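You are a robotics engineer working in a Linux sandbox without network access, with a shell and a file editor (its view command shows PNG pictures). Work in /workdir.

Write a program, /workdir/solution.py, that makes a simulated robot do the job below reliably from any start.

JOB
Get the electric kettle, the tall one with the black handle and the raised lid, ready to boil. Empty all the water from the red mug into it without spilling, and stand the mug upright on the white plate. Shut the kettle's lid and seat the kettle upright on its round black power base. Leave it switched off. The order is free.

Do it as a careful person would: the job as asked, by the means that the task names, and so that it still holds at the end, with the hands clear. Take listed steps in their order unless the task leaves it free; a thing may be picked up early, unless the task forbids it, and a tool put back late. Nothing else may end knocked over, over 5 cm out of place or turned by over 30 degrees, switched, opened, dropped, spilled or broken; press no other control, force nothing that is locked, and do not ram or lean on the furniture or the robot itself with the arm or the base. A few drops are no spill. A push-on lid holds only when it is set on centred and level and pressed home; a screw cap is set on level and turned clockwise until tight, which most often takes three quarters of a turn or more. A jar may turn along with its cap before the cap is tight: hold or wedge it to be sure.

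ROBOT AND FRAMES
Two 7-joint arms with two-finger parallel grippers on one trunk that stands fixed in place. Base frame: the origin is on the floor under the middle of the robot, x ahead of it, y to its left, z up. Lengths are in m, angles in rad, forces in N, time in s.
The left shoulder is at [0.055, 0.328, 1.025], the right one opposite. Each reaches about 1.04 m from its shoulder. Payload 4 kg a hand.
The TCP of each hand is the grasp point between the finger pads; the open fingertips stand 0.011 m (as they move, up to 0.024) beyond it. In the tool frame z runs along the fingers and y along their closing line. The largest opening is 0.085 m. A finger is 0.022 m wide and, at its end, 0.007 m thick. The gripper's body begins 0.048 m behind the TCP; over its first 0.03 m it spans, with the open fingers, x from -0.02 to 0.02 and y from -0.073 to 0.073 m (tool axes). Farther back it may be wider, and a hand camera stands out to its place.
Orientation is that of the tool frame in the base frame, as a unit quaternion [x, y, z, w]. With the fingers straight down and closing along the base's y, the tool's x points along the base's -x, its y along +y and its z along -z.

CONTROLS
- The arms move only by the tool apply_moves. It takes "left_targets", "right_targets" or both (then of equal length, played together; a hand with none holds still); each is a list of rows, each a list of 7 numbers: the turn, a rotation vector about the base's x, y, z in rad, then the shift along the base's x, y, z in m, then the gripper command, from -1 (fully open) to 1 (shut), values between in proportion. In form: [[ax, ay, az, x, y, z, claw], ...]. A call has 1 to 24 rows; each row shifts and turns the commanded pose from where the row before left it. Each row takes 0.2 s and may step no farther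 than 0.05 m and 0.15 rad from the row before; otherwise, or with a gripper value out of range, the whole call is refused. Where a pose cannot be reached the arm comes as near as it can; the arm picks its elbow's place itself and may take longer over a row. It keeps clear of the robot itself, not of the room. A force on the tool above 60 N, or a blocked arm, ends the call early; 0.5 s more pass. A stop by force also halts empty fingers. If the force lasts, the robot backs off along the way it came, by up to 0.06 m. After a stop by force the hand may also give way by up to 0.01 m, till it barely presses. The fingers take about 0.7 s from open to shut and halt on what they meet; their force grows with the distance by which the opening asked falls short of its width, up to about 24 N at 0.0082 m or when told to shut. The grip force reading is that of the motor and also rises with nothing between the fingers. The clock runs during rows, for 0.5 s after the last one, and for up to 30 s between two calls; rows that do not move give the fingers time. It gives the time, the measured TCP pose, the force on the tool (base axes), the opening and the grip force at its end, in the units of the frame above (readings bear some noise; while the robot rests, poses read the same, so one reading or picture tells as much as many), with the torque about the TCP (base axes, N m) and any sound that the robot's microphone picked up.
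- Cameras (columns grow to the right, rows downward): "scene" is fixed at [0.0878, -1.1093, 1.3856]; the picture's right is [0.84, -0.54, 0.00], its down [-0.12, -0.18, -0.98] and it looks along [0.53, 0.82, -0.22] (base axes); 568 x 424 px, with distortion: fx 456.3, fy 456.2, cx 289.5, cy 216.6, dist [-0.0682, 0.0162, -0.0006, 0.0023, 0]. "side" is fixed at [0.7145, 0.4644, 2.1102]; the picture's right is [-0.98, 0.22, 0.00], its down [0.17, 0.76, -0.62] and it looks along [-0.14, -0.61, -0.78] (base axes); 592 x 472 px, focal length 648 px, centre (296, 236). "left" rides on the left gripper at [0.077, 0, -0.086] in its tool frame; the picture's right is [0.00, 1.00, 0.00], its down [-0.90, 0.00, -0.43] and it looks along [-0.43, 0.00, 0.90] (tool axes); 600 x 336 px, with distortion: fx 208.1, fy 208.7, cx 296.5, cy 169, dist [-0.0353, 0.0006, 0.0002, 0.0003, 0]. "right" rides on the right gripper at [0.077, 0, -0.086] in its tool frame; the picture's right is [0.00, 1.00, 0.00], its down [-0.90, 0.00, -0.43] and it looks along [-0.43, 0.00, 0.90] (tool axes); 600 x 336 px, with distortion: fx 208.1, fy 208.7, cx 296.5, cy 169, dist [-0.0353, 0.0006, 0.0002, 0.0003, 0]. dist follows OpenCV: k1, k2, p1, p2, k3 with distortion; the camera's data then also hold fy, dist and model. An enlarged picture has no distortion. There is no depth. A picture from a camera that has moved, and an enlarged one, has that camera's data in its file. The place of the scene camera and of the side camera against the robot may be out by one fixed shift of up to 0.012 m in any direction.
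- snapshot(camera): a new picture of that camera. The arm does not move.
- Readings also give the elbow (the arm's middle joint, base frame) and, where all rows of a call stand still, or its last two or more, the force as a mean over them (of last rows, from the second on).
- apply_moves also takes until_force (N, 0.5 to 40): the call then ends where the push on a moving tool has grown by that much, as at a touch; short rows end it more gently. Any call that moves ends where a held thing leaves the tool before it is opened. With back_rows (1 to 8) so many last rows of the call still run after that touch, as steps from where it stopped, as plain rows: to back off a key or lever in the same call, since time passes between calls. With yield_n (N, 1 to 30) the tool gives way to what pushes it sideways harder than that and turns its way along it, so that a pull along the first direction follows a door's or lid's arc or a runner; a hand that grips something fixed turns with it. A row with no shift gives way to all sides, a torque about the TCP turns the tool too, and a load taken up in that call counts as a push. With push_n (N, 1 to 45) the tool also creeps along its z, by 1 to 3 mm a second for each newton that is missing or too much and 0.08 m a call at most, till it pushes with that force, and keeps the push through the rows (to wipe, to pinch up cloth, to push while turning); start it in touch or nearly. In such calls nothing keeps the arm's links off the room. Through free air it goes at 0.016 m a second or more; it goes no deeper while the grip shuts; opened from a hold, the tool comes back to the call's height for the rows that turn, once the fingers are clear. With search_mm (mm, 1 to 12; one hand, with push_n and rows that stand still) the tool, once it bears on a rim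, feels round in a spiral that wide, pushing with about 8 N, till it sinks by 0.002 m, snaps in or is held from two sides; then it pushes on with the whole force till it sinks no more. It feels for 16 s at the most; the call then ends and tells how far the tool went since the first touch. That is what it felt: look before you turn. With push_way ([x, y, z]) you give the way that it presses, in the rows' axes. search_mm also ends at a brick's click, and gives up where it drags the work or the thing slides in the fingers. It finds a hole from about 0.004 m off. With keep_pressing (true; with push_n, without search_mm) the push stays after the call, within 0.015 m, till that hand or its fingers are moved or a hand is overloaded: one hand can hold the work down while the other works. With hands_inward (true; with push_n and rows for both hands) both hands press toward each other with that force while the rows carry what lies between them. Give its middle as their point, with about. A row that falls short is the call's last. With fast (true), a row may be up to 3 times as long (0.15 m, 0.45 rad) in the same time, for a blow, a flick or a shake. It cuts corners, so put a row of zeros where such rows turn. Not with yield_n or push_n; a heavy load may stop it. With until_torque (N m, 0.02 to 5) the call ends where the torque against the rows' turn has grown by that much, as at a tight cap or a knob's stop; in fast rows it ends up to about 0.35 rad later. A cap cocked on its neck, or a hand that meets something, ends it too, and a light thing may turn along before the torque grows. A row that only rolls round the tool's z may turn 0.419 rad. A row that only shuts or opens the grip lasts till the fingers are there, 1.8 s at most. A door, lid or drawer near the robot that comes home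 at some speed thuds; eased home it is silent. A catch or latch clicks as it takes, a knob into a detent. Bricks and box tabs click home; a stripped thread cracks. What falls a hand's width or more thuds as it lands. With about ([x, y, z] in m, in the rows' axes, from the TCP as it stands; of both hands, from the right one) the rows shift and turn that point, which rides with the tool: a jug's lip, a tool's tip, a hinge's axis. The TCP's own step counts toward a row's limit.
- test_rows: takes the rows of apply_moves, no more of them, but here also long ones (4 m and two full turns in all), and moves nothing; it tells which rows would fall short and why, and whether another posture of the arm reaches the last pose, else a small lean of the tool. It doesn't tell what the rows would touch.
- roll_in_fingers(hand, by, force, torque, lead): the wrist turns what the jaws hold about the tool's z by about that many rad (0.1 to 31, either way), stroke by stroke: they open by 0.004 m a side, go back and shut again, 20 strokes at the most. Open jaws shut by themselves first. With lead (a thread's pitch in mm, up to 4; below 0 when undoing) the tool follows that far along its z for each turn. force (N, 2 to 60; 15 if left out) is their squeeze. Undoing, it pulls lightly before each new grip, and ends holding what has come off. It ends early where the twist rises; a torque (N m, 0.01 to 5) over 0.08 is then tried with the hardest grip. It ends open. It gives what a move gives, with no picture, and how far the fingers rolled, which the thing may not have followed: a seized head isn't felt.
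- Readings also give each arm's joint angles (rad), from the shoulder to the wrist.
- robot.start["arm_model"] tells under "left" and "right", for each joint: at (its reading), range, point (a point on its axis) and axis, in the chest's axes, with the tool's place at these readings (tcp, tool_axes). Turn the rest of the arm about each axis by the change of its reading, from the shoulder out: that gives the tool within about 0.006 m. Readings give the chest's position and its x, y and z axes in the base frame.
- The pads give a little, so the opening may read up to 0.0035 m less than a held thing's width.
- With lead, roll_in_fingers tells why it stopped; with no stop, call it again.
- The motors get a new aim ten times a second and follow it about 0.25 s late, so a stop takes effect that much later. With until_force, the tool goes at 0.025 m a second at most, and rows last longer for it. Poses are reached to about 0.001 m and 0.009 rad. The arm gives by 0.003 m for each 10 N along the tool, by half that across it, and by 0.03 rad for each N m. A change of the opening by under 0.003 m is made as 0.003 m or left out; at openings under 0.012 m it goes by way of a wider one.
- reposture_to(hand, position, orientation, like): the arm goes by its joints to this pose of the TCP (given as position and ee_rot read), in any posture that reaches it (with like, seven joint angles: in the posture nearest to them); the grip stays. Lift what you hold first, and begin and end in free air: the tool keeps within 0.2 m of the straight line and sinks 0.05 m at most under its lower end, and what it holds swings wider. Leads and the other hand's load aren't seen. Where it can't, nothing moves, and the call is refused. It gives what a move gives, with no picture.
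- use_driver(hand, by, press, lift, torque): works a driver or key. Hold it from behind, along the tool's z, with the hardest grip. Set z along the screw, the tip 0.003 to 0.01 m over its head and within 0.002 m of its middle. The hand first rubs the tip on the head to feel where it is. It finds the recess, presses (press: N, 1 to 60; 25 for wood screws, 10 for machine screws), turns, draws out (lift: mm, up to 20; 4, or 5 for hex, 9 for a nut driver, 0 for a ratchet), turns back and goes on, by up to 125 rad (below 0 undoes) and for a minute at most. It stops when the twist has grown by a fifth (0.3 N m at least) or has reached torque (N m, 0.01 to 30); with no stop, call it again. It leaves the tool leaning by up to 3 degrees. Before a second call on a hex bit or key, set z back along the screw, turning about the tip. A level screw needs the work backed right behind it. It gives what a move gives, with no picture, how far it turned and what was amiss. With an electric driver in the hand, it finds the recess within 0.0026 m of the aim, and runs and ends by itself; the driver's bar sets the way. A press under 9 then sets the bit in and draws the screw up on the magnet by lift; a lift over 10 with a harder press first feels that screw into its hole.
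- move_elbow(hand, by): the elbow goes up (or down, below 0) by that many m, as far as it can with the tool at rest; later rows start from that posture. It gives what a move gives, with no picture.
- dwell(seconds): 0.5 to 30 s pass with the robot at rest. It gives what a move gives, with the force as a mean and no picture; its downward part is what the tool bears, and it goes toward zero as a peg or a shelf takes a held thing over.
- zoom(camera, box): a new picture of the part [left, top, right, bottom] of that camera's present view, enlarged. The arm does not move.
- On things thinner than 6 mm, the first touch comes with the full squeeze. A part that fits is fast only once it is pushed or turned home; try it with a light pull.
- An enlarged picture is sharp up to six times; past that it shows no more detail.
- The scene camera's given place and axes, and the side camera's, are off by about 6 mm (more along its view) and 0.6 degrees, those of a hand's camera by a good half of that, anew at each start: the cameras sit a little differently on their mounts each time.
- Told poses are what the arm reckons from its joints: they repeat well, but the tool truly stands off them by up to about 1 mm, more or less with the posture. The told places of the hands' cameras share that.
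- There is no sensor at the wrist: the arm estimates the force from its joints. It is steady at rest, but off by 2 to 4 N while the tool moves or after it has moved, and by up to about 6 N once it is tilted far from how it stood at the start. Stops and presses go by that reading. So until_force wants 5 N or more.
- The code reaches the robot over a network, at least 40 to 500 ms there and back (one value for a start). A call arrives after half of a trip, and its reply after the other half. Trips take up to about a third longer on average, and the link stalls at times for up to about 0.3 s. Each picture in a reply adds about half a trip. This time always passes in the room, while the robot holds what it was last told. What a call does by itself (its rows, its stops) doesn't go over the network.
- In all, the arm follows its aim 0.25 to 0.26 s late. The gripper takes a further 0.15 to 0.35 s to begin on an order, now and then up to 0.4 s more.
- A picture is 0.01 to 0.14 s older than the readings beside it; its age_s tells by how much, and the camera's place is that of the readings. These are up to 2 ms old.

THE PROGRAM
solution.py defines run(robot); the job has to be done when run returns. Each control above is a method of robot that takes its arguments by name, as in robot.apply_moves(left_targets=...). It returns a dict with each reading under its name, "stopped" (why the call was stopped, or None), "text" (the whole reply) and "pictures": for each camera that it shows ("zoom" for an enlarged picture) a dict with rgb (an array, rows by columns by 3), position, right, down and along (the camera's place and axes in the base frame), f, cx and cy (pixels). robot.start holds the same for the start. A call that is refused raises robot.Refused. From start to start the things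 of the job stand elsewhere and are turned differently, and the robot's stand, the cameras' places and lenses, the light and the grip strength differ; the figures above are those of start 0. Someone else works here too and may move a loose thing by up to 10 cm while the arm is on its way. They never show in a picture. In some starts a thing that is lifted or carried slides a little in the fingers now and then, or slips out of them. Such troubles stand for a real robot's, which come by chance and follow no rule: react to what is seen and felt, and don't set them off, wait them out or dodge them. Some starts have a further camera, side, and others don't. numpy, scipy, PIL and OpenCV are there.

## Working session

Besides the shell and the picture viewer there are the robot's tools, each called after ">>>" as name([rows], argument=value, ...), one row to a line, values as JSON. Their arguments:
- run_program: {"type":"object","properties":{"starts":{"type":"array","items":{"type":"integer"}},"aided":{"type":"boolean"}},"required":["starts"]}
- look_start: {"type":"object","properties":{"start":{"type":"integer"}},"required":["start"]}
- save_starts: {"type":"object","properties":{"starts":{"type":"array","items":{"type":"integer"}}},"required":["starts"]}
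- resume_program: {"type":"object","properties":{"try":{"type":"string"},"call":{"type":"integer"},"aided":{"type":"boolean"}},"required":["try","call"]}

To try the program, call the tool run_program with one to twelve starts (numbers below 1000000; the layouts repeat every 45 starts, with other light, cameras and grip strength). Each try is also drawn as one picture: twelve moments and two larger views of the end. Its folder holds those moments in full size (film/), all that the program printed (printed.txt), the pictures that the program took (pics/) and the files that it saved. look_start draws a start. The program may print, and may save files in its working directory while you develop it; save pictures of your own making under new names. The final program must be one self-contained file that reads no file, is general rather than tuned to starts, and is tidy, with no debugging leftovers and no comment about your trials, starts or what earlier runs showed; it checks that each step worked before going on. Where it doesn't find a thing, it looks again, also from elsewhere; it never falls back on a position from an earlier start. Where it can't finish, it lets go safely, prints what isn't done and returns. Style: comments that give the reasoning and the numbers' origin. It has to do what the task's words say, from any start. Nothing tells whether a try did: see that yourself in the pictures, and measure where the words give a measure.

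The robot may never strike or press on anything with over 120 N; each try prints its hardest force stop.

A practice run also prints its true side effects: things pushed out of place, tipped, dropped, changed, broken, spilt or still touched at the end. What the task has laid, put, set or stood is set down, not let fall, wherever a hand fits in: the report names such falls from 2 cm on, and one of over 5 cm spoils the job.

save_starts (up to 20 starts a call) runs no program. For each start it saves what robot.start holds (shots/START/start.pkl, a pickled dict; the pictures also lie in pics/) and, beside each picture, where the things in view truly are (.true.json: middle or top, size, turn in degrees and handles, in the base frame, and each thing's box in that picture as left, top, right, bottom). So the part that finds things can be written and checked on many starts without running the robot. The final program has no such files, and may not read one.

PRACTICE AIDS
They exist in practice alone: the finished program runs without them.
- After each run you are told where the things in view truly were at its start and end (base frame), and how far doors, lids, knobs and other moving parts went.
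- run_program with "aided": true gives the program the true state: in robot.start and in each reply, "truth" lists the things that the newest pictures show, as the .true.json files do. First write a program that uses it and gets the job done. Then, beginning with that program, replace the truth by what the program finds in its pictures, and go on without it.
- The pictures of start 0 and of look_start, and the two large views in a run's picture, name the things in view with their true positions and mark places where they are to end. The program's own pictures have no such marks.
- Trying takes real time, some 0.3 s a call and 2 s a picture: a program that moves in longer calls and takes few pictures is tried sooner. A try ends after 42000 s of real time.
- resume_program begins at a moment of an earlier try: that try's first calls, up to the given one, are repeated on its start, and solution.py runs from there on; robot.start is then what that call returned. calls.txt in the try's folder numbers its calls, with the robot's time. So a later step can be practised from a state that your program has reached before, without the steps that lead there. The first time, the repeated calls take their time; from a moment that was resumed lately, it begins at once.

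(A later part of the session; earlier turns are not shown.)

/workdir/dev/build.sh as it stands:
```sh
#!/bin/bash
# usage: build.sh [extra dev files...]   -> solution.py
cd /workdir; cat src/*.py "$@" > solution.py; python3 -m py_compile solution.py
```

```bash
cd /workdir && cat src/f_fit.py src/g_eyes.py
```

```text
# ---------------------------------------------------------------- fitting shapes to pictures

DEPTHS = np.cumsum(np.linspace(0.003, 0.014, 32))  # where a ray is probed, out to 0.27 m
SLOTS = np.arange(-24, 25)  # the places at which a picture is read across an edge


def visible_edges(thing, things, eye, blockers):
    """A thing's edges that show from a place: points, the way across them in the picture, cues."""
    rows = placed(thing.edges(apply(inverse(thing.pose), eye[None])[0]), thing.pose)
    rows = rows[unblocked(rows[:, :3], eye, blockers)]
    points, rays = rows[:, :3], unit(eye - rows[:, :3])
    across = np.cross(rows[:, 3:6], rays)
    end_on = norm(across) < 0.3
    across = unit(across) * np.sign(np.einsum("ij,ij->i", across, rows[:, 6:9]))[:, None]
    probes = rays[:, None] * np.minimum(DEPTHS, norm(eye - points)[:, None])[..., None]
    sunk = np.minimum(thing.distance(points), 0) - 0.0012  # the solid is a little fuller than the thing
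    shown = ~end_on & (thing.distance(points[:, None] + probes).min(1) > sunk)
    outline = shown & (rows[:, 10] > 0)
    beside = (points + 0.003 * across)[outline, None] + rays[outline, None] * np.r_[DEPTHS[:18], -DEPTHS[:18]][:, None]
    shown[outline] = thing.distance(beside).min(1) > 0
    for other in things:
        if other is not thing and other.pose is not None:
            nearest = np.einsum("ij,ij->i", other.middle - points, rays)[:, None]
            near = shown & (norm(points + nearest * rays - other.middle) < other.REACH)
            depths = np.clip(nearest + np.linspace(-1, 1, 48) * other.REACH, 0.01, norm(eye - points)[:, None])
            shown[near] = other.distance(points[near, None] + rays[near, None] * depths[near, :, None]).min(1) > 0.001
    return points[shown], across[shown], rows[shown, 9].astype(int)


class Scan:
    """How strongly a picture shows an edge at each distance across each expected edge of a thing."""

    def __init__(self, view, thing, things, reach):
        self.view, self.thing = view, thing
        eye = origin(view.pose)
        points, across, cues = visible_edges(thing, things, eye, view.blockers)
        inside = view.contains(view.project(points), 4)
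        self.points, self.across, self.cues = points[inside], across[inside], cues[inside]
        self.pixel = norm(view.project(self.points + 0.001 * self.across) - view.project(self.points)) ** -1 * 0.001
        self.step = np.maximum(0.6 * self.pixel, reach / 20)
        self.strength = np.zeros((len(self.points), len(SLOTS) - 2))
        if len(self.points):
            ladder = self.points[:, None] + (self.across * self.step[:, None])[:, None] * SLOTS[:, None]
            # Three readings side by side average out the worktop's speckle.
            along = 0.0015 * unit(np.cross(self.across, eye - self.points))[:, None]
            colours = sum(view.colours(ladder + side * along) for side in (-1, 0, 1)) / 3
            change = colours[:, 2:] - colours[:, :-2]
            change /= 25 + cv2.blur(colours.mean(2), (17, 1))[:, 1:-1, None]
            signed = np.einsum("nsc,nc->ns", change, CUES[self.cues])
            self.strength = np.where((self.cues == ANY)[:, None], norm(change) / 2, np.maximum(signed, 0))

    def slopes(self, pivot):
        """How far each edge moves across itself with a shift, and a turn about the pivot."""
        return np.hstack([self.across, np.cross(self.points - pivot, self.across)])

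    def peaks(self, reach):
        """For each edge the likeliest offset, and how clearly (0 to 1) an edge shows there."""
        left, middle, right = self.strength[:, :-2], self.strength[:, 1:-1], self.strength[:, 2:]
        offsets = SLOTS[2:-2] * self.step[:, None]
        clear = np.where((middle >= left) & (middle > right), middle ** 2 / (middle ** 2 + 0.1 ** 2), 0)
        merit = np.sqrt(middle) * clear * np.exp(-0.5 * (offsets / (reach + self.pixel[:, None])) ** 2)
        best = np.arange(len(merit)), merit.argmax(1)
        vertex = (right - left)[best] / (4 * middle - 2 * left - 2 * right + 1e-9)[best]
        return offsets[best] + np.clip(vertex, -0.5, 0.5) * self.step, clear[best]


def twisted(frame, pivot, twist):
    return shifted(turned(frame, pivot, twist[3:]), twist[:3])


def search(sightings, things, pivot, spread, tries=1000):
    """The twist, within about the given spreads, that lays most edges on seen ones, and its score."""
    reach = min(2 * (spread[:3].max() + 0.07 * spread[3:].max()), 0.035)
    scans = [Scan(view, thing, things, reach) for view, thing in sightings]
    slopes = np.vstack([scan.slopes(pivot) / scan.step[:, None] for scan in scans]).astype(np.float32)
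    if len(slopes) < 10:
        return np.zeros(6), 0
    strength = np.vstack([scan.strength for scan in scans])
    votes = strength ** 2 / (strength ** 2 + 0.15 ** 2)
    votes = np.pad(votes - votes.mean(1, keepdims=True), ((0, 0), (1, 1)))
    random, best = np.random.default_rng(0), np.zeros((1, 6))
    for size, blur in ((1, 2.0), (0.4, 1.4), (0.2, 1.0), (0.1, 0.7)):
        table = cv2.GaussianBlur(votes, (13, 1), blur)
        twists = best[random.integers(len(best), size=tries)] + size * spread * random.standard_normal((tries, 6))
        twists[:len(best)] = best
        slots = np.clip(twists.astype(np.float32) @ slopes.T + 0.5 - SLOTS[0], 0, len(SLOTS) - 1).astype(int)
        scores = table[np.arange(len(table)), slots].mean(1) - 0.002 * norm(twists / spread) ** 2
        best = twists[np.argsort(-scores)[:12]]
    return best[0], scores.max() * len(table)


def refine(sightings, things, priors, cameras=(), reaches=(0.004, 0.002, 0.001, 0.001)):
    """Moves things, and the given cameras, till the edges match in all sightings (view, thing).

    priors holds for each thing to be moved where it is expected, a pivot, and the spreads of a
    twist about it. Returns each sighting's scan with its edges' agreement (0 to 1), and each
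    thing's remaining uncertainty.
    """
    slots = {item: slice(6 * i, 6 * i + 6) for i, item in enumerate([*priors, *cameras])}
    spreads = np.concatenate([prior.spread for prior in priors.values()] + [camera.spread for camera in cameras])
    for reach in reaches:
        state = np.concatenate([prior.twist_to(thing.pose) for thing, prior in priors.items()]
                               + [camera.error for camera in cameras])
        scans = [Scan(view, thing, things, 2 * reach) for view, thing in sightings]
        slopes = [np.zeros((len(scan.points), len(spreads))) for scan in scans]
        for scan, table in zip(scans, slopes):
            if scan.thing in slots:
                table[:, slots[scan.thing]] = scan.slopes(priors[scan.thing].pivot)
            if scan.view.camera in slots:
                frame = scan.view.pose
                table[:, slots[scan.view.camera]] = -scan.slopes(origin(frame)) @ np.kron(np.eye(2), frame[:3, :3])
        slopes, pixel = np.vstack(slopes), np.concatenate([scan.pixel for scan in scans])
        offsets, clear = np.hstack([scan.peaks(reach) for scan in scans])
        # Neighbouring edges share their errors, so each counts as if it were four times as rough.
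        noise, step = 0.0003 + 0.5 * pixel, np.zeros(len(spreads))
        for tolerance in (reach, reach / 2, reach / 2):
            agreement = clear / (1 + ((offsets - slopes @ step) / (tolerance + pixel)) ** 2) ** 2
            weighted = slopes.T * agreement / (4 * noise) ** 2
            information = weighted @ slopes + np.diag(spreads ** -2.0)
            step = np.linalg.solve(information, weighted @ offsets - state / spreads ** 2)
        for thing, prior in priors.items():
            thing.pose = twisted(thing.pose, prior.pivot, step[slots[thing]])
        for camera in cameras:
            camera.error = camera.error + step[slots[camera]]
    near = np.abs(offsets - slopes @ step) < 0.001 + pixel
    for scan, part in zip(scans, np.split(np.arange(len(near)), np.cumsum([len(scan.points) for scan in scans]))):
        scan.agreement, scan.residual = (clear * near)[part], (offsets - slopes @ step)[part]
    doubt = np.sqrt(np.diag(np.linalg.inv(information)))
    return scans, {thing: doubt[slots[thing]] for thing in priors}


class Prior(namedtuple("Prior", "pose pivot spread")):
    def twist_to(self, frame):
        moved = apply(frame @ inverse(self.pose), self.pivot[None])[0]
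        return np.r_[moved - self.pivot, turn_between(self.pose, frame)]


# ---------------------------------------------------------------- finding the things

# The part of the worktop that is searched: all that the right hand can reach.
CELL = 0.003
GRID = np.stack(np.meshgrid(np.arange(0.25, 1.15, CELL), np.arange(-1.05, 0.45, CELL), COUNTER, indexing="ij"), -1)[:, :, 0]


def mark_votes(view, height, rings, colour):
    """For each place on the worktop, how well a thing's round top shows there, and how much of it could."""
    points = GRID + height * UP
    coarse = points[2::5, 2::5]
    free = unblocked(coarse.reshape(-1, 3), origin(view.pose), view.blockers).reshape(coarse.shape[:2])
    seen = view.contains(view.project(points)) & np.kron(free, np.ones((5, 5), bool))
    colours = view.colours(points)
    grey = colours.mean(2)
    cells = int(1.4 * rings[0][0] / CELL)
    x, y = np.mgrid[-cells:cells + 1, -cells:cells + 1] * CELL
    radii, votes = np.hypot(x, y) + 1e-9, 0
    for radius, cue in rings:
        slopes = np.gradient(cv2.GaussianBlur(colours @ CUES[cue], (3, 3), 0.5)) / (12 + cv2.blur(grey, (7, 7)) / 2)
        slopes *= seen / (np.hypot(*slopes) + 0.1)
        band = np.exp(-0.5 * ((radii - radius) / 0.002) ** 2)
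        band /= band.sum()
        votes = votes + sum(cv2.filter2D(slope, -1, band * way / radii) for slope, way in zip(slopes, (x, y)))
    # Light and dark count against the picture's own middle grey. The mug's red lies round its white inside.
    light = grey / np.median(view.rgb.mean(2)) - 1
    tint = {RED: 8 * (colours[..., 0] / (3 * grey + 10) - 0.47), WHITE: light, DARK: -2 * light}[colour]
    patch, gain = (radii < 1.4 * rings[0][0], 6) if colour == RED else (radii < 0.9 * rings[0][0], 1)
    fill = np.minimum(gain * cv2.filter2D(np.clip(tint, 0, 1) * seen, -1, patch / patch.sum()), 1)
    return cv2.dilate(votes * (0.15 + fill), np.ones((3, 3))), cv2.filter2D(seen.astype(float), -1, band)


def likely_places(votes):
    """The three places that the summed votes of some views favour, the likeliest first."""
    score, places = votes[0] / (1 + votes[1]), []
    for _ in range(3):
        places.append(GRID[np.unravel_index(score.argmax(), score.shape)])
        score[norm(GRID - places[-1]) < 0.04] = -1
    return places


def spreads(across, up=1e-4, tilt=1e-4, yaw=1e-4):
    return np.array([across, across, up, tilt, tilt, yaw])


def agreement(scans):
    """The share of the expected edges that the pictures show, and how many were expected."""
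    values = np.concatenate([scan.agreement for scan in scans] + [[]])
    return values.sum() / max(len(values), 1), len(values)


class Eyes:
    """Keeps the things' poses up to date."""

    SURE = 0.42  # a true fit finds over half of its edges, a false one under a third

    def __init__(self, robot, arms, things):
        self.arms, self.things = arms, things
        self.mug, self.kettle, self.plate, self.base = things
        self.cameras = [Camera(robot, name, arms) for name in robot.start["pictures"]]
        self.hands = {camera.arm: camera for camera in self.cameras if camera.arm}
        self.fingers = [(camera.first, Fingers(arm)) for arm, camera in self.hands.items()]
        refine(self.fingers, [], {}, list(self.hands.values()), (0.005, 0.003, 0.0015, 0.001))
        self.votes, self.sightings = {}, {}

    def trusted(self):
        return [camera for camera in self.cameras if camera.trusted]

    def close_ups(self, thing, cameras, margin):
        """Enlarged pictures of a thing from those cameras that see enough of it."""
        sightings = []
        for camera in cameras:
            points = visible_edges(thing, self.things, origin(camera.pose), camera.blockers())[0]
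            points = points[camera.first.contains(camera.first.project(points, camera.pose))]
            if len(points) >= 25:
                sightings.append((camera.close_up(points, margin), thing))
        return sightings

    def prior(self, thing):
        """How freely a standing thing may lie: the base may rest on its cord, a vessel on either dish."""
        yaw = 1e-4 if thing.HANDLE is None else 0.2
        propped = thing is self.base or thing is not self.plate and any(
            norm((thing.place - dish.place)[:2]) < dish.RADIUS + thing.RADIUS - 0.005 for dish in (self.plate, self.base))
        if propped:
            return Prior(thing.pose, thing.place, spreads(0.01, 0.005, 0.07, yaw))
        place = thing.place * [1, 1, 0] + COUNTER * UP
        return Prior(standing(place, yaw_of(thing.pose)), place, spreads(0.01, 0.0005, 0.003, yaw))

    def shift(self, thing, sightings, pivot, spread, tries=1000):
        twist, score = search(sightings, self.things, pivot, spread, tries)
        thing.pose = twisted(thing.pose, pivot, twist)
        return score

    def spin(self, thing, sightings):
        """Tries the handle at every side; the present side is kept unless another is clearly better."""
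        before, tried = thing.pose, []
        for turn in np.arange(18) * 20 * DEG:
            thing.pose = before @ standing([0, 0, 0], turn)
            score = self.shift(thing, sightings, thing.place, spreads(0.003, yaw=0.12), 100)
            tried.append((score + 8 * (turn == 0), thing.pose))
        thing.pose = max(tried, key=lambda pair: pair[0])[1]

    def settle(self, thing, sightings, spin=False):
        """Fits a standing thing that is within about 0.03 m of its pose; says whether it is there."""
        for _ in range(3):
            prior = self.prior(thing)
            thing.pose = prior.pose
            self.shift(thing, sightings, prior.pivot, np.minimum(prior.spread, spreads(0.008, 1, 1, 0.08)))
            if norm(thing.place - prior.pivot) < 0.006:
                break
        if spin and thing.HANDLE is not None:
            self.spin(thing, sightings)
        share, count = agreement(refine(sightings, self.things, {thing: self.prior(thing)})[0])
        return share > self.SURE and count > 40

    def follow(self, arm, sightings):
        """Fits a held thing, which may have slid, or sagged about the grip; says whether it is there."""
        thing, grip, best = arm.load, origin(arm.pose), (0, None)
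        expected = arm.pose @ arm.hold
        for sag, swivel in np.array([[0, 0], [12, 0], [24, 0], [-12, 0], [6, 22], [6, -22]]) * DEG:
            thing.pose = turned(expected, grip, expected[:3, :3] @ [0, -sag, swivel])
            for spread in (spreads(0.004, 0.006, 0.08, 0.1), spreads(0.002, 0.002, 0.04, 0.04)):
                self.shift(thing, sightings, grip, spread)
            prior = Prior(expected, grip, spreads(0.004, 0.008, 0.15, 0.15))
            share, _ = agreement(refine(sightings, self.things, {thing: prior})[0])
            best = max(best, (share, thing.pose), key=lambda pair: pair[0])
            if share > self.SURE + 0.15:
                break
        thing.pose = best[1] if best[0] > self.SURE else expected
        arm.hold = inverse(arm.pose) @ thing.pose
        return best[0] > self.SURE

    def look(self, thing, spin=False):
        """Updates a thing's pose from where the cameras are; says whether the thing was seen."""
        sightings = self.close_ups(thing, self.trusted(), 0.035)
        for arm in self.arms:
            if arm.load is thing:
                return bool(sightings) and self.follow(arm, sightings)
        before = thing.pose
        if sightings and self.settle(thing, sightings, spin):
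            return True
        self.hunt([thing])
        self.glance(self.trusted())
        if self.identify(thing):
            return True
        thing.pose = before
        return False

    def peek(self, dish):
        """A look at a dish that is mostly hidden: what shows of its rim tells its place, but not its tilt."""
        before, sightings = dish.pose, self.close_ups(dish, self.trusted(), 0.035)
        if sightings:
            self.shift(dish, sightings, dish.place, spreads(0.004))
            prior = Prior(before, origin(before), spreads(0.005))
            if agreement(refine(sightings, self.things, {dish: prior})[0])[0] < self.SURE - 0.07:
                dish.pose = before
                self.look(dish)

    def clear_spot(self, sightings):
        """Where on the plate's flat floor the mug stands clear of anything dark, such as a cord."""
        x, y = np.mgrid[-24:25, -24:25] * CELL
        floor = np.stack([x, y, 0 * x], -1)
        shades = [view.colours(self.plate.place + floor + (Plate.FLOOR + 0.003) * UP).mean(2) for view, _ in sightings]
        dark = floor[np.median([shade / np.percentile(shade, 80) for shade in shades], 0) < 0.4]
        spots = floor[norm(floor) < 0.03]
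        room = cdist(spots, dark).min(1, initial=Mug.FOOT + 0.006)
        return spots[np.argmax(room - 0.1 * norm(spots))]

    def lid_raised(self):
        """Looks whether the kettle's lid is up or down, by which of the two has more edges to show."""
        kettle, found = self.kettle, {}
        kettle.lid = Kettle.RAISED
        sightings = self.close_ups(kettle, self.trusted(), 0.035)
        for kettle.lid in (Kettle.RAISED, 0):
            scans = [Scan(view, kettle, self.things, 0.004) for view, _ in sightings]
            found[kettle.lid] = sum((clear * (np.abs(offsets) < 0.003) - 0.4).sum()
                                    for offsets, clear in (scan.peaks(0.002) for scan in scans))
        kettle.lid = max(found, key=found.get)
        return kettle.lid > 0

    # A hunt gathers votes over several views, and close-ups of the favourite places.

    def hunt(self, things):
        self.votes = {thing: 0 for thing in things}
        self.sightings = {thing: [] for thing in things}

    def glance(self, cameras):
        for view in [camera.wide() for camera in cameras]:
            for thing in self.votes:
                self.votes[thing] = self.votes[thing] + np.array(mark_votes(view, *thing.MARK))
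        for thing, votes in self.votes.items():
            thing.pose = standing(likely_places(votes)[0])
        for thing in self.votes:
            self.sightings[thing] += self.close_ups(thing, cameras, 0.06)

    def identify(self, thing):
        """Whether one of the favourite places holds the thing."""
        for rank, place in enumerate(likely_places(self.votes[thing])):
            thing.pose = standing(place)
            sightings = self.close_ups(thing, self.trusted(), 0.06) if rank else self.sightings[thing]
            if sightings:
                self.shift(thing, sightings, place, spreads(0.012))
                if self.settle(thing, sightings, spin=True):
                    if thing is self.plate:
                        thing.spot = self.clear_spot(sightings)
                    return True
        return False

    def calibrate(self):
        """Moves cameras and things till all views agree; then takes in the room's cameras too."""
        for thing, sightings in self.sightings.items():
            self.shift(thing, sightings, thing.place, spreads(0.012))
            if thing is self.kettle:
                self.spin(thing, sightings)
        sightings = sum(self.sightings.values(), self.fingers)
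        refine(sightings, self.things, {thing: self.prior(thing) for thing in self.things},
               list(self.hands.values()), (0.006, 0.004, 0.002, 0.001, 0.001))
        for camera in self.cameras:
            if not camera.arm:
                self.enlist(camera)

    def enlist(self, camera):
        """Finds a room camera's error from the things, whose poses the hands' cameras have given."""
        sightings = [pair for thing in self.things for pair in self.close_ups(thing, [camera], 0.06)]
        if len(sightings) < 3:
            return
        pivot = np.mean([thing.place for thing in self.things], 0)
        twist, _ = search(sightings, self.things, pivot, np.array([0.013] * 3 + [0.008] * 3), 2000)
        seen_from = inverse(camera.mount) @ inverse(twisted(np.eye(4), pivot, twist)) @ camera.pose
        camera.error = np.r_[origin(seen_from), turn_between(np.eye(4), seen_from)]
        scans, _ = refine(sightings, self.things, {}, [camera], (0.004, 0.002, 0.001, 0.001))
        camera.trusted = agreement(scans)[0] > self.SURE
        for view, thing in sightings if camera.trusted else []:
            self.sightings[thing].append((view, thing))
```

```bash
cd /workdir && cat src/h_handling.py src/i_job.py; dev/build.sh dev/wrap.py; cat dev/show.py
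```

```text
# ---------------------------------------------------------------- handling things

class Retry(Exception):
    """Something was not as expected; the step begins anew after a fresh look."""


# Two rounds of looking: for each stop, the lookouts that the hands go to.
ROUNDS = [[{"right": 0, "left": 0}, {"right": 1}, {"right": 2, "left": 0}],
          [{"right": 3, "left": 1}, {"right": 4, "left": 2}, {"right": 1, "left": 0}]]
EASY = 1.5  # a plan that costs less is not worth turning anything for


class Handling:
    """Moves that check themselves: getting about, taking, carrying and setting down."""

    def __init__(self, robot):
        self.arms = self.right, self.left = Arm(robot, "right"), Arm(robot, "left")
        self.things = self.mug, self.kettle, self.plate, self.base = Mug(), Kettle(), Plate(), Base()
        self.planner = Planner(self.arms, self.things)
        self.eyes = Eyes(robot, self.arms, self.things)
        self.missing = list(self.things)
        self.grip = self.gap = None  # the tool in the frame of the thing last taken, and the opening before
        self.trail = []  # the tool's poses since then

    # Looking

    def find(self):
        """Looks for the missing things from one lookout after another."""
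        for stops in ROUNDS:
            self.eyes.hunt(self.missing)
            for stop in stops:
                arms = [arm for arm in self.arms[::-1] if arm.side in stop]
                for arm in arms:
                    if not arm.load:
                        self.post(arm, stop[arm.side])
                self.eyes.glance([self.eyes.hands[arm] for arm in arms])
            if len(self.missing) == len(self.things):
                self.eyes.calibrate()
            self.missing = [thing for thing in self.missing if not self.eyes.identify(thing)]
            if not self.missing:
                return
        raise Failed(f"the {self.missing[0].name} was not found")

    def see(self, *things, spin=False):
        for thing in things:
            if not self.eyes.look(thing, spin):
                self.missing.append(thing)
                raise Retry(f"the {thing.name} is not to be seen")

    def check_unmoved(self, planned, shift):
        for thing, before in planned.items():
            if not alike(before, thing.pose, shift, 12 * DEG):
                raise Retry(f"the {thing.name} has moved")

    def watch(self, arm):
        """Sees how the load hangs, if need be from elsewhere; one that cannot be seen is put down."""
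        load, other = arm.load, self.other(arm)
        seen = self.eyes.look(load) or self.post(other, 1) and self.eyes.look(load)
        self.post(other)
        if not seen:
            self.put_back(arm)
            raise Retry(f"the {load.name} is not seen in the hand")

    # Getting about

    def other(self, arm):
        return self.left if arm is self.right else self.right

    def travel(self, arm, goal, angles=None):
        """From one high pose to another: straight if that ends in the posture wanted, else by the joints."""
        path = line(arm.pose, goal, 12)
        postures, slack = arm.chain.follow(arm.angles[None], path[None])
        high = arm.chain.links(postures[0])[:, 4, 2].min() > 1.13
        direct = slack[0] > 0.1 and high and (angles is None or np.abs(postures[0, -1] - angles).max() < 0.3)
        if direct and arm.can_follow(path) and not arm.move(goal, step=0.04, turn=0.13) and arm.at(goal):
            return True
        if angles is None:
            angles = arm.chain.easiest(goal)
        if arm.reposture(angles, goal):
            return True
        for way in ([goal], [raised(arm, aimed(arm.chain.shoulder + [0.4, 0, 0], 0, 50 * DEG)), goal]):
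            path = route([arm.pose, *way], [8] * len(way))[1:]
            if arm.can_follow(path) and not arm.move(path):
                arm.reposture(angles, goal)
                return arm.at(goal)
        return False

    def post(self, arm, number=0):
        goal = LOOKOUTS[arm.side][number]
        return arm.at(goal) or self.travel(arm, goal)

    def go(self, arm, path, **options):
        """Moves along a path. A load bends the arm a little, so the end need only be near."""
        stopped = arm.move(path, **options)
        if stopped or not alike(arm.pose, np.reshape(path, (-1, 4, 4))[-1], 0.025 if arm.load else 0.008, 0.15):
            raise Retry(stopped or "the arm fell short")

    def begin(self, plans):
        """Takes the arm down the first leg of the best plan that the robot itself can follow."""
        planned = {thing: thing.pose for thing in (self.mug, self.kettle)}
        for plan in plans[:8]:
            arm = plan.arm
            self.post(self.other(arm))
            if self.travel(arm, plan.paths[0][0], plan.angles) and arm.can_follow(np.concatenate(plan.paths)):
                arm.set_gap(plan.gap)
                for thing in planned:
                    self.eyes.look(thing)
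                self.check_unmoved(planned, 0.012)
                self.go(arm, plan.paths[0])
                return plan
        raise Retry("no way found for the arm")

    def confirmed(self, plans):
        """The best plan from the arm's present posture that the robot itself can follow."""
        return next((plan for plan in plans[:12] if plan.arm.can_follow(np.concatenate(plan.paths))), None)

    def withdraw(self, arm):
        """Takes an empty hand out from between the things and up."""
        if origin(arm.pose)[2] < HIGH - 0.02:
            plan = self.confirmed(self.planner.exits(arm))
            clear = plan.paths[0][-1] if plan else backed(arm.pose, BACK)
            arm.move(clear, step=0.012)
            arm.move(raised(arm, clear))

    # Taking and setting down

    def take(self, plans, grasps):
        """Goes in for a grasp in stages, following small shifts of the thing, and shuts the fingers."""
        thing, planned = grasps.thing, grasps.thing.pose
        plan = self.begin(plans)
        arm, self.grip, self.gap = plan.arm, inverse(planned) @ plan.paths[1][-1], grasps.gap
        for short, options in ((0.045, {"step": 0.012}), (0, {"step": 0.005, "until_force": 9})):
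            self.see(thing, spin=short > 0)
            self.check_unmoved({thing: planned}, 0.015)
            self.go(arm, backed(thing.pose @ self.grip, short), **options)
        arm.set_gap(0)
        if abs(arm.gap - grasps.width) > 0.007:
            arm.set_gap(grasps.gap)
            raise Retry(f"the fingers missed the {thing.name}")
        arm.load, arm.hold, self.trail = thing, inverse(arm.pose) @ thing.pose, []
        return plan

    def carry(self, arm, frames, step=0.015, turn=0.06):
        """Takes the load through these poses, and looks at it."""
        self.go(arm, frames @ inverse(arm.hold), step=step, turn=turn)
        self.watch(arm)

    def lift(self, arm):
        """Raises the load a little at a time, since it sags as it takes its weight, till it hangs free."""
        thing = arm.load
        floor = thing.bottom(thing.pose)
        for _ in range(5):
            self.carry(arm, thing.at_height(thing.carried(thing.pose), floor + thing.RISE), step=0.005)
            if thing.bottom(thing.pose) > floor + thing.RISE / 2 and alike(thing.pose, thing.carried(thing.pose), 1, 0.07):
                return
        raise Retry(f"the {thing.name} does not hang free")

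    def convey(self, arm, uses, target):
        """Takes the load through the first three legs of a carry; gives its poses for the fourth."""
        plan = self.confirmed(self.planner.go_on(arm, uses))
        if not plan:
            self.put_back(arm)
            raise Retry("no way found to carry it on")
        load, hold, aim = arm.load, arm.hold, target.pose
        for path in plan.paths[:3]:
            self.trail.append(arm.pose)
            self.carry(arm, path @ hold)
            if target is self.base and norm((load.place - target.place)[:2]) < 0.17:
                self.eyes.peek(target)  # the kettle hides most of it
            else:
                self.see(target)
            self.check_unmoved({target: aim}, 0.01)
            if not alike(hold, arm.hold, 0.012, 8 * DEG):
                raise Retry(f"the {load.name} has slid in the fingers")
        return target.pose @ inverse(aim) @ plan.paths[3] @ hold

    def set_down(self, arm, seat):
        """Lands the load's lowest point, lets the load tip level about it, and opens once it stands."""
        thing, hanging = arm.load, arm.force[2]
        rest = seat @ standing([0, 0, 0], yaw_of(thing.pose))
        arm.move(shifted(thing.landing(thing.carried(thing.pose), rest), 0.015 * UP) @ inverse(arm.hold), step=0.006)
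        self.watch(arm)
        landed = thing.landing(thing.pose, rest) @ inverse(arm.hold)
        level = shifted(landed, origin(rest @ inverse(arm.hold)) - origin(landed))
        # The arm springs back by up to 1 mm for each N that it is relieved of.
        path = [shifted(landed, 0.005 * UP), landed, level, shifted(level, -0.035 * UP)]
        if not arm.move(path, step=0.003, until_force=thing.WEIGHT + 4):
            raise Retry(f"the {thing.name} met nothing to stand on")
        for _ in range(4):  # after such a stop the hand gives way, and so takes up part of the weight again
            if arm.force[2] < hanging + thing.WEIGHT - 5:
                arm.move(shifted(arm.pose, -0.003 * UP))
        self.release(arm)

    def release(self, arm):
        """Opens, centres the fingers on what they held, so that they do not hook it, and goes away."""
        thing, arm.load = arm.load, None
        arm.set_gap(self.gap)
        if self.eyes.look(thing, spin=True) and alike(arm.pose, thing.pose @ self.grip, 0.04, 0.6):
            arm.move(thing.pose @ self.grip, step=0.005, turn=0.05, until_force=8)
        self.withdraw(arm)

    def put_back(self, arm):
        """Takes the load back the way it came, sets it down there and lets go."""
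        if arm.gap > 0.004:
            if self.trail:
                arm.move(shifted(np.array(self.trail[::-1]), 0.01 * UP), step=0.015, turn=0.06)
            arm.move(shifted(arm.pose, -0.07 * UP), step=0.004, until_force=arm.load.WEIGHT + 4)
        self.release(arm)

    def recover(self):
        """Brings the hands into a state from which a step can begin."""
        for arm in self.arms:
            load = arm.load
            # Fingers that have shut have lost their load, unless its handle still hangs on them.
            if load and arm.gap < 0.004 and not (self.eyes.look(load) and load.bottom(load.pose) > COUNTER + 0.025):
                self.release(arm)
            if not arm.load:
                self.withdraw(arm)

    # Turning vessels to where the arm can work with them

    def grasps_to_turn(self, thing):
        return self.planner.by_body() if thing is self.mug else self.planner.by_handle(thing, thing.GRIP_TO_TURN)

    def swivel_plans(self, thing, yaw):
        """Plans for either arm that turn a thing on the spot a good deal nearer to a yaw."""
        grasps = self.grasps_to_turn(thing)
        uses = self.planner.swivels(grasps, yaw)
        return sorted((plan for arm in self.arms for plan in self.planner.fetch(arm, grasps, uses)),
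                      key=lambda plan: plan.cost) if uses else []

    def swivel(self, thing, plans):
        before = thing.pose
        plan = self.take(plans, self.grasps_to_turn(thing))
        arm = plan.arm
        arm.move(thing.pose @ inverse(before) @ plan.paths[2], step=0.012, turn=0.07)
        self.release(arm)
        self.see(thing)

    def cost_if_turned(self, planning, yaws):
        before = {thing: thing.pose for thing in yaws}
        for thing, yaw in yaws.items():
            thing.pose = thing.pose @ standing([0, 0, 0], yaw - yaw_of(thing.pose))
        plans = planning()
        for thing, frame in before.items():
            thing.pose = frame
        return plans[0].cost if plans else np.inf

    def arranged(self, planning, aims):
        """The plans for a step, after turning vessels toward some of their aims if that is worth it."""
        for _ in range(5):
            plans = planning()
            least, chosen = plans[0].cost if plans else np.inf, None
            if least < EASY:
                break
            options = [[None] + [(thing, yaw, found) for yaw in np.array(yaws) * DEG
                                 for found in [self.swivel_plans(thing, yaw)] if found] for thing, yaws in aims.items()]
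            mixes = [[turn for turn in mix if turn] for mix in product(*options)][1:]
            efforts = [sum(1 + found[0].cost / 2 for _, _, found in mix) for mix in mixes]
            for effort, mix in sorted(zip(efforts, mixes), key=lambda pair: pair[0]):
                if effort < least - 0.3:
                    cost = effort + self.cost_if_turned(planning, {thing: yaw for thing, yaw, _ in mix})
                    least, chosen = min((least, chosen), (cost, mix), key=lambda pair: pair[0])
            if not chosen:
                break
            thing, _, found = chosen[0]
            self.swivel(thing, found)
        else:
            plans = planning()
        return plans

    def pick_up(self, thing, uses, aims):
        """Has the right hand hold a vessel in a way that lets it go on; it may do so already."""
        if self.right.load is not thing:
            self.see(*self.things, spin=True)
            grasps, sag = self.planner.by_handle(thing, thing.GRIP), thing.sagged()
            self.take(self.arranged(lambda: self.planner.fetch(self.right, grasps, uses, sag), aims), grasps)
            self.lift(self.right)


# ---------------------------------------------------------------- the job

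class Job(Handling):
    """The four steps. Each can be begun anew at any point, and ends with a check of its result."""

    def empty_mug(self):
        arm, mug = self.right, self.mug
        # With its handle at these yaws the mug suits the right hand, and the raised lid is out of the way.
        self.pick_up(mug, self.planner.pours, {self.kettle: [110, 60, 160, -30], mug: [-50, 180]})
        tilting = self.convey(arm, self.planner.pours, self.kettle)
        way_back = [*tilting[-2::-1], mug.pose, mug.carried(mug.pose)]
        try:
            # One brisk move: water that runs slowly clings to the mug's wall and drips off its foot.
            self.carry(arm, tilting, step=0.05, turn=0.08)
            if tilt_of(mug.pose) < POUR - 4 * DEG:  # the mug has sagged in the fingers
                self.carry(arm, tilting[-1])
            arm.rest(1.5)
            if tilt_of(mug.pose) < POUR - 8 * DEG:
                raise Retry("the mug was not tipped far enough")
        finally:
            if arm.load:
                arm.move([frame @ inverse(arm.hold) for frame in way_back if tilt_of(frame) <= tilt_of(mug.pose)],
                         step=0.02, turn=0.09)

    def stands_on(self, thing, dish, offset, tilt):
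        self.see(thing)
        self.eyes.peek(dish)
        on_seat = inverse(dish.seat()) @ thing.pose
        return norm(origin(on_seat)[:2]) < offset and tilt_of(on_seat) < tilt

    def mug_placed(self):
        return self.stands_on(self.mug, self.plate, 0.03, 9 * DEG)

    def kettle_seated(self):
        return self.stands_on(self.kettle, self.base, 0.008, 9 * DEG)

    def deliver(self, thing, dish, aims, done):
        if self.right.load or not done():
            uses = self.planner.deliveries(thing, dish)
            self.pick_up(thing, uses, {thing: aims})
            self.convey(self.right, uses, dish)
            self.set_down(self.right, dish.seat())
            if not done():
                raise Retry(f"the {thing.name} does not stand well on the {dish.name}")

    def place_mug(self):
        self.deliver(self.mug, self.plate, [-50, 180], self.mug_placed)

    def seat_kettle(self):
        self.deliver(self.kettle, self.base, [140, -70], self.kettle_seated)

    def reach_lid(self, moves):
        """Brings shut fingers to the start of a move at the lid; gives the arm and the legs that remain."""
        def planning():
            plans = moves(self.right)
            if not plans or plans[0].cost > EASY:
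                plans = sorted(plans + moves(self.left), key=lambda plan: plan.cost)
            return plans

        plans = self.arranged(planning, {self.kettle: [110, 180, -90]})
        planned = self.kettle.pose
        plan = self.begin(plans)
        self.see(self.kettle)
        self.check_unmoved({self.kettle: planned}, 0.012)
        return plan.arm, [shifted(path, self.kettle.place - origin(planned)) for path in plan.paths[1:]]

    def shut_lid(self):
        self.see(self.kettle, self.mug)
        if self.eyes.lid_raised():
            arm, (push, away) = self.reach_lid(self.planner.nudges)
            self.go(arm, push, step=0.008)
            self.go(arm, away)
            if self.eyes.lid_raised():
                raise Retry("the lid stayed up")
        arm, (down, away) = self.reach_lid(self.planner.presses)
        arm.heard, strokes = "", 0
        touched = arm.move([down[0], shifted(down[-1], -0.012 * UP)], step=0.004, until_force=6)
        # Each stroke adds about 4 N. The stiffest catch takes 40 N; one that is home already stays silent.
        while touched and "click" not in arm.heard and arm.force[2] < 45 and strokes < 14:
            arm.play([[0, 0, 0, 0, 0, -0.004, arm.claw]])
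            strokes += 1
        latched = "click" in arm.heard or arm.force[2] >= 45
        arm.move(shifted(arm.pose, (0.01 + 0.004 * strokes) * UP), step=0.01)
        arm.move(away)
        if not latched or self.eyes.lid_raised():
            raise Retry("the lid did not latch")

    def attempt(self, step):
        for _ in range(12):
            try:
                if self.missing:
                    self.find()
                return step()
            except Retry as trouble:
                reason = str(trouble)
                self.recover()
        raise Failed(reason)

    def work(self, open_steps):
        """Does the steps, striking each from the list; then sees that all still holds with the hands clear."""
        for arm in self.arms:
            arm.move(raised(arm, arm.pose), step=0.04)
        while open_steps:
            self.attempt(open_steps[0])
            del open_steps[0]
        for step in (self.place_mug, self.seat_kettle):
            open_steps.append(step)
            self.post(self.right)
            self.attempt(step)
            open_steps.clear()


def run(robot):
    job = Job(robot)
    open_steps = [job.empty_mug, job.place_mug, job.shut_lid, job.seat_kettle]
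    try:
        job.work(open_steps)
        print("Done: mug emptied and on the plate, lid shut, kettle on its base.")
    except (Failed, robot.Refused) as reason:
        print(f"Not done: {', '.join(step.__name__.replace('_', ' ') for step in open_steps)} ({reason}).")
        for arm in job.arms:
            if arm.load:
                job.put_back(arm)
import sys,re,glob
# usage: show.py RUN [from_time] [to_time] [all]
f=glob.glob(f'/workdir/runs/{sys.argv[1]}/out.txt')[0]; a=float(sys.argv[2]) if len(sys.argv)>2 else 0; b=float(sys.argv[3]) if len(sys.argv)>3 else 1e9; mode=sys.argv[4] if len(sys.argv)>4 else ''
for l in open(f):
    l=l.rstrip(); m=re.match(r' *(\d+) \[',l)
    if m and not a<=int(m.group(1))<=b: continue
    e=re.search(r'e\((\S+) (\S+) (\S+)\)',l)
    if mode!='all' and e and ' ok ' in l and max(abs(float(x)) for x in e.groups())<4 and not ('HELD' in l and mode=='held'): continue
    if mode!='all' and re.search(r'\] (begin|stands_on|find|convey)',l): continue
    l=re.sub(r' +',' ',l).replace('; the commanded pose is now the measured one','').replace('look ','').replace('HELD ','').replace('stopped in row','row'); l=re.sub(r' \d+\.\ds',"",l)
    print(l[:140])
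```

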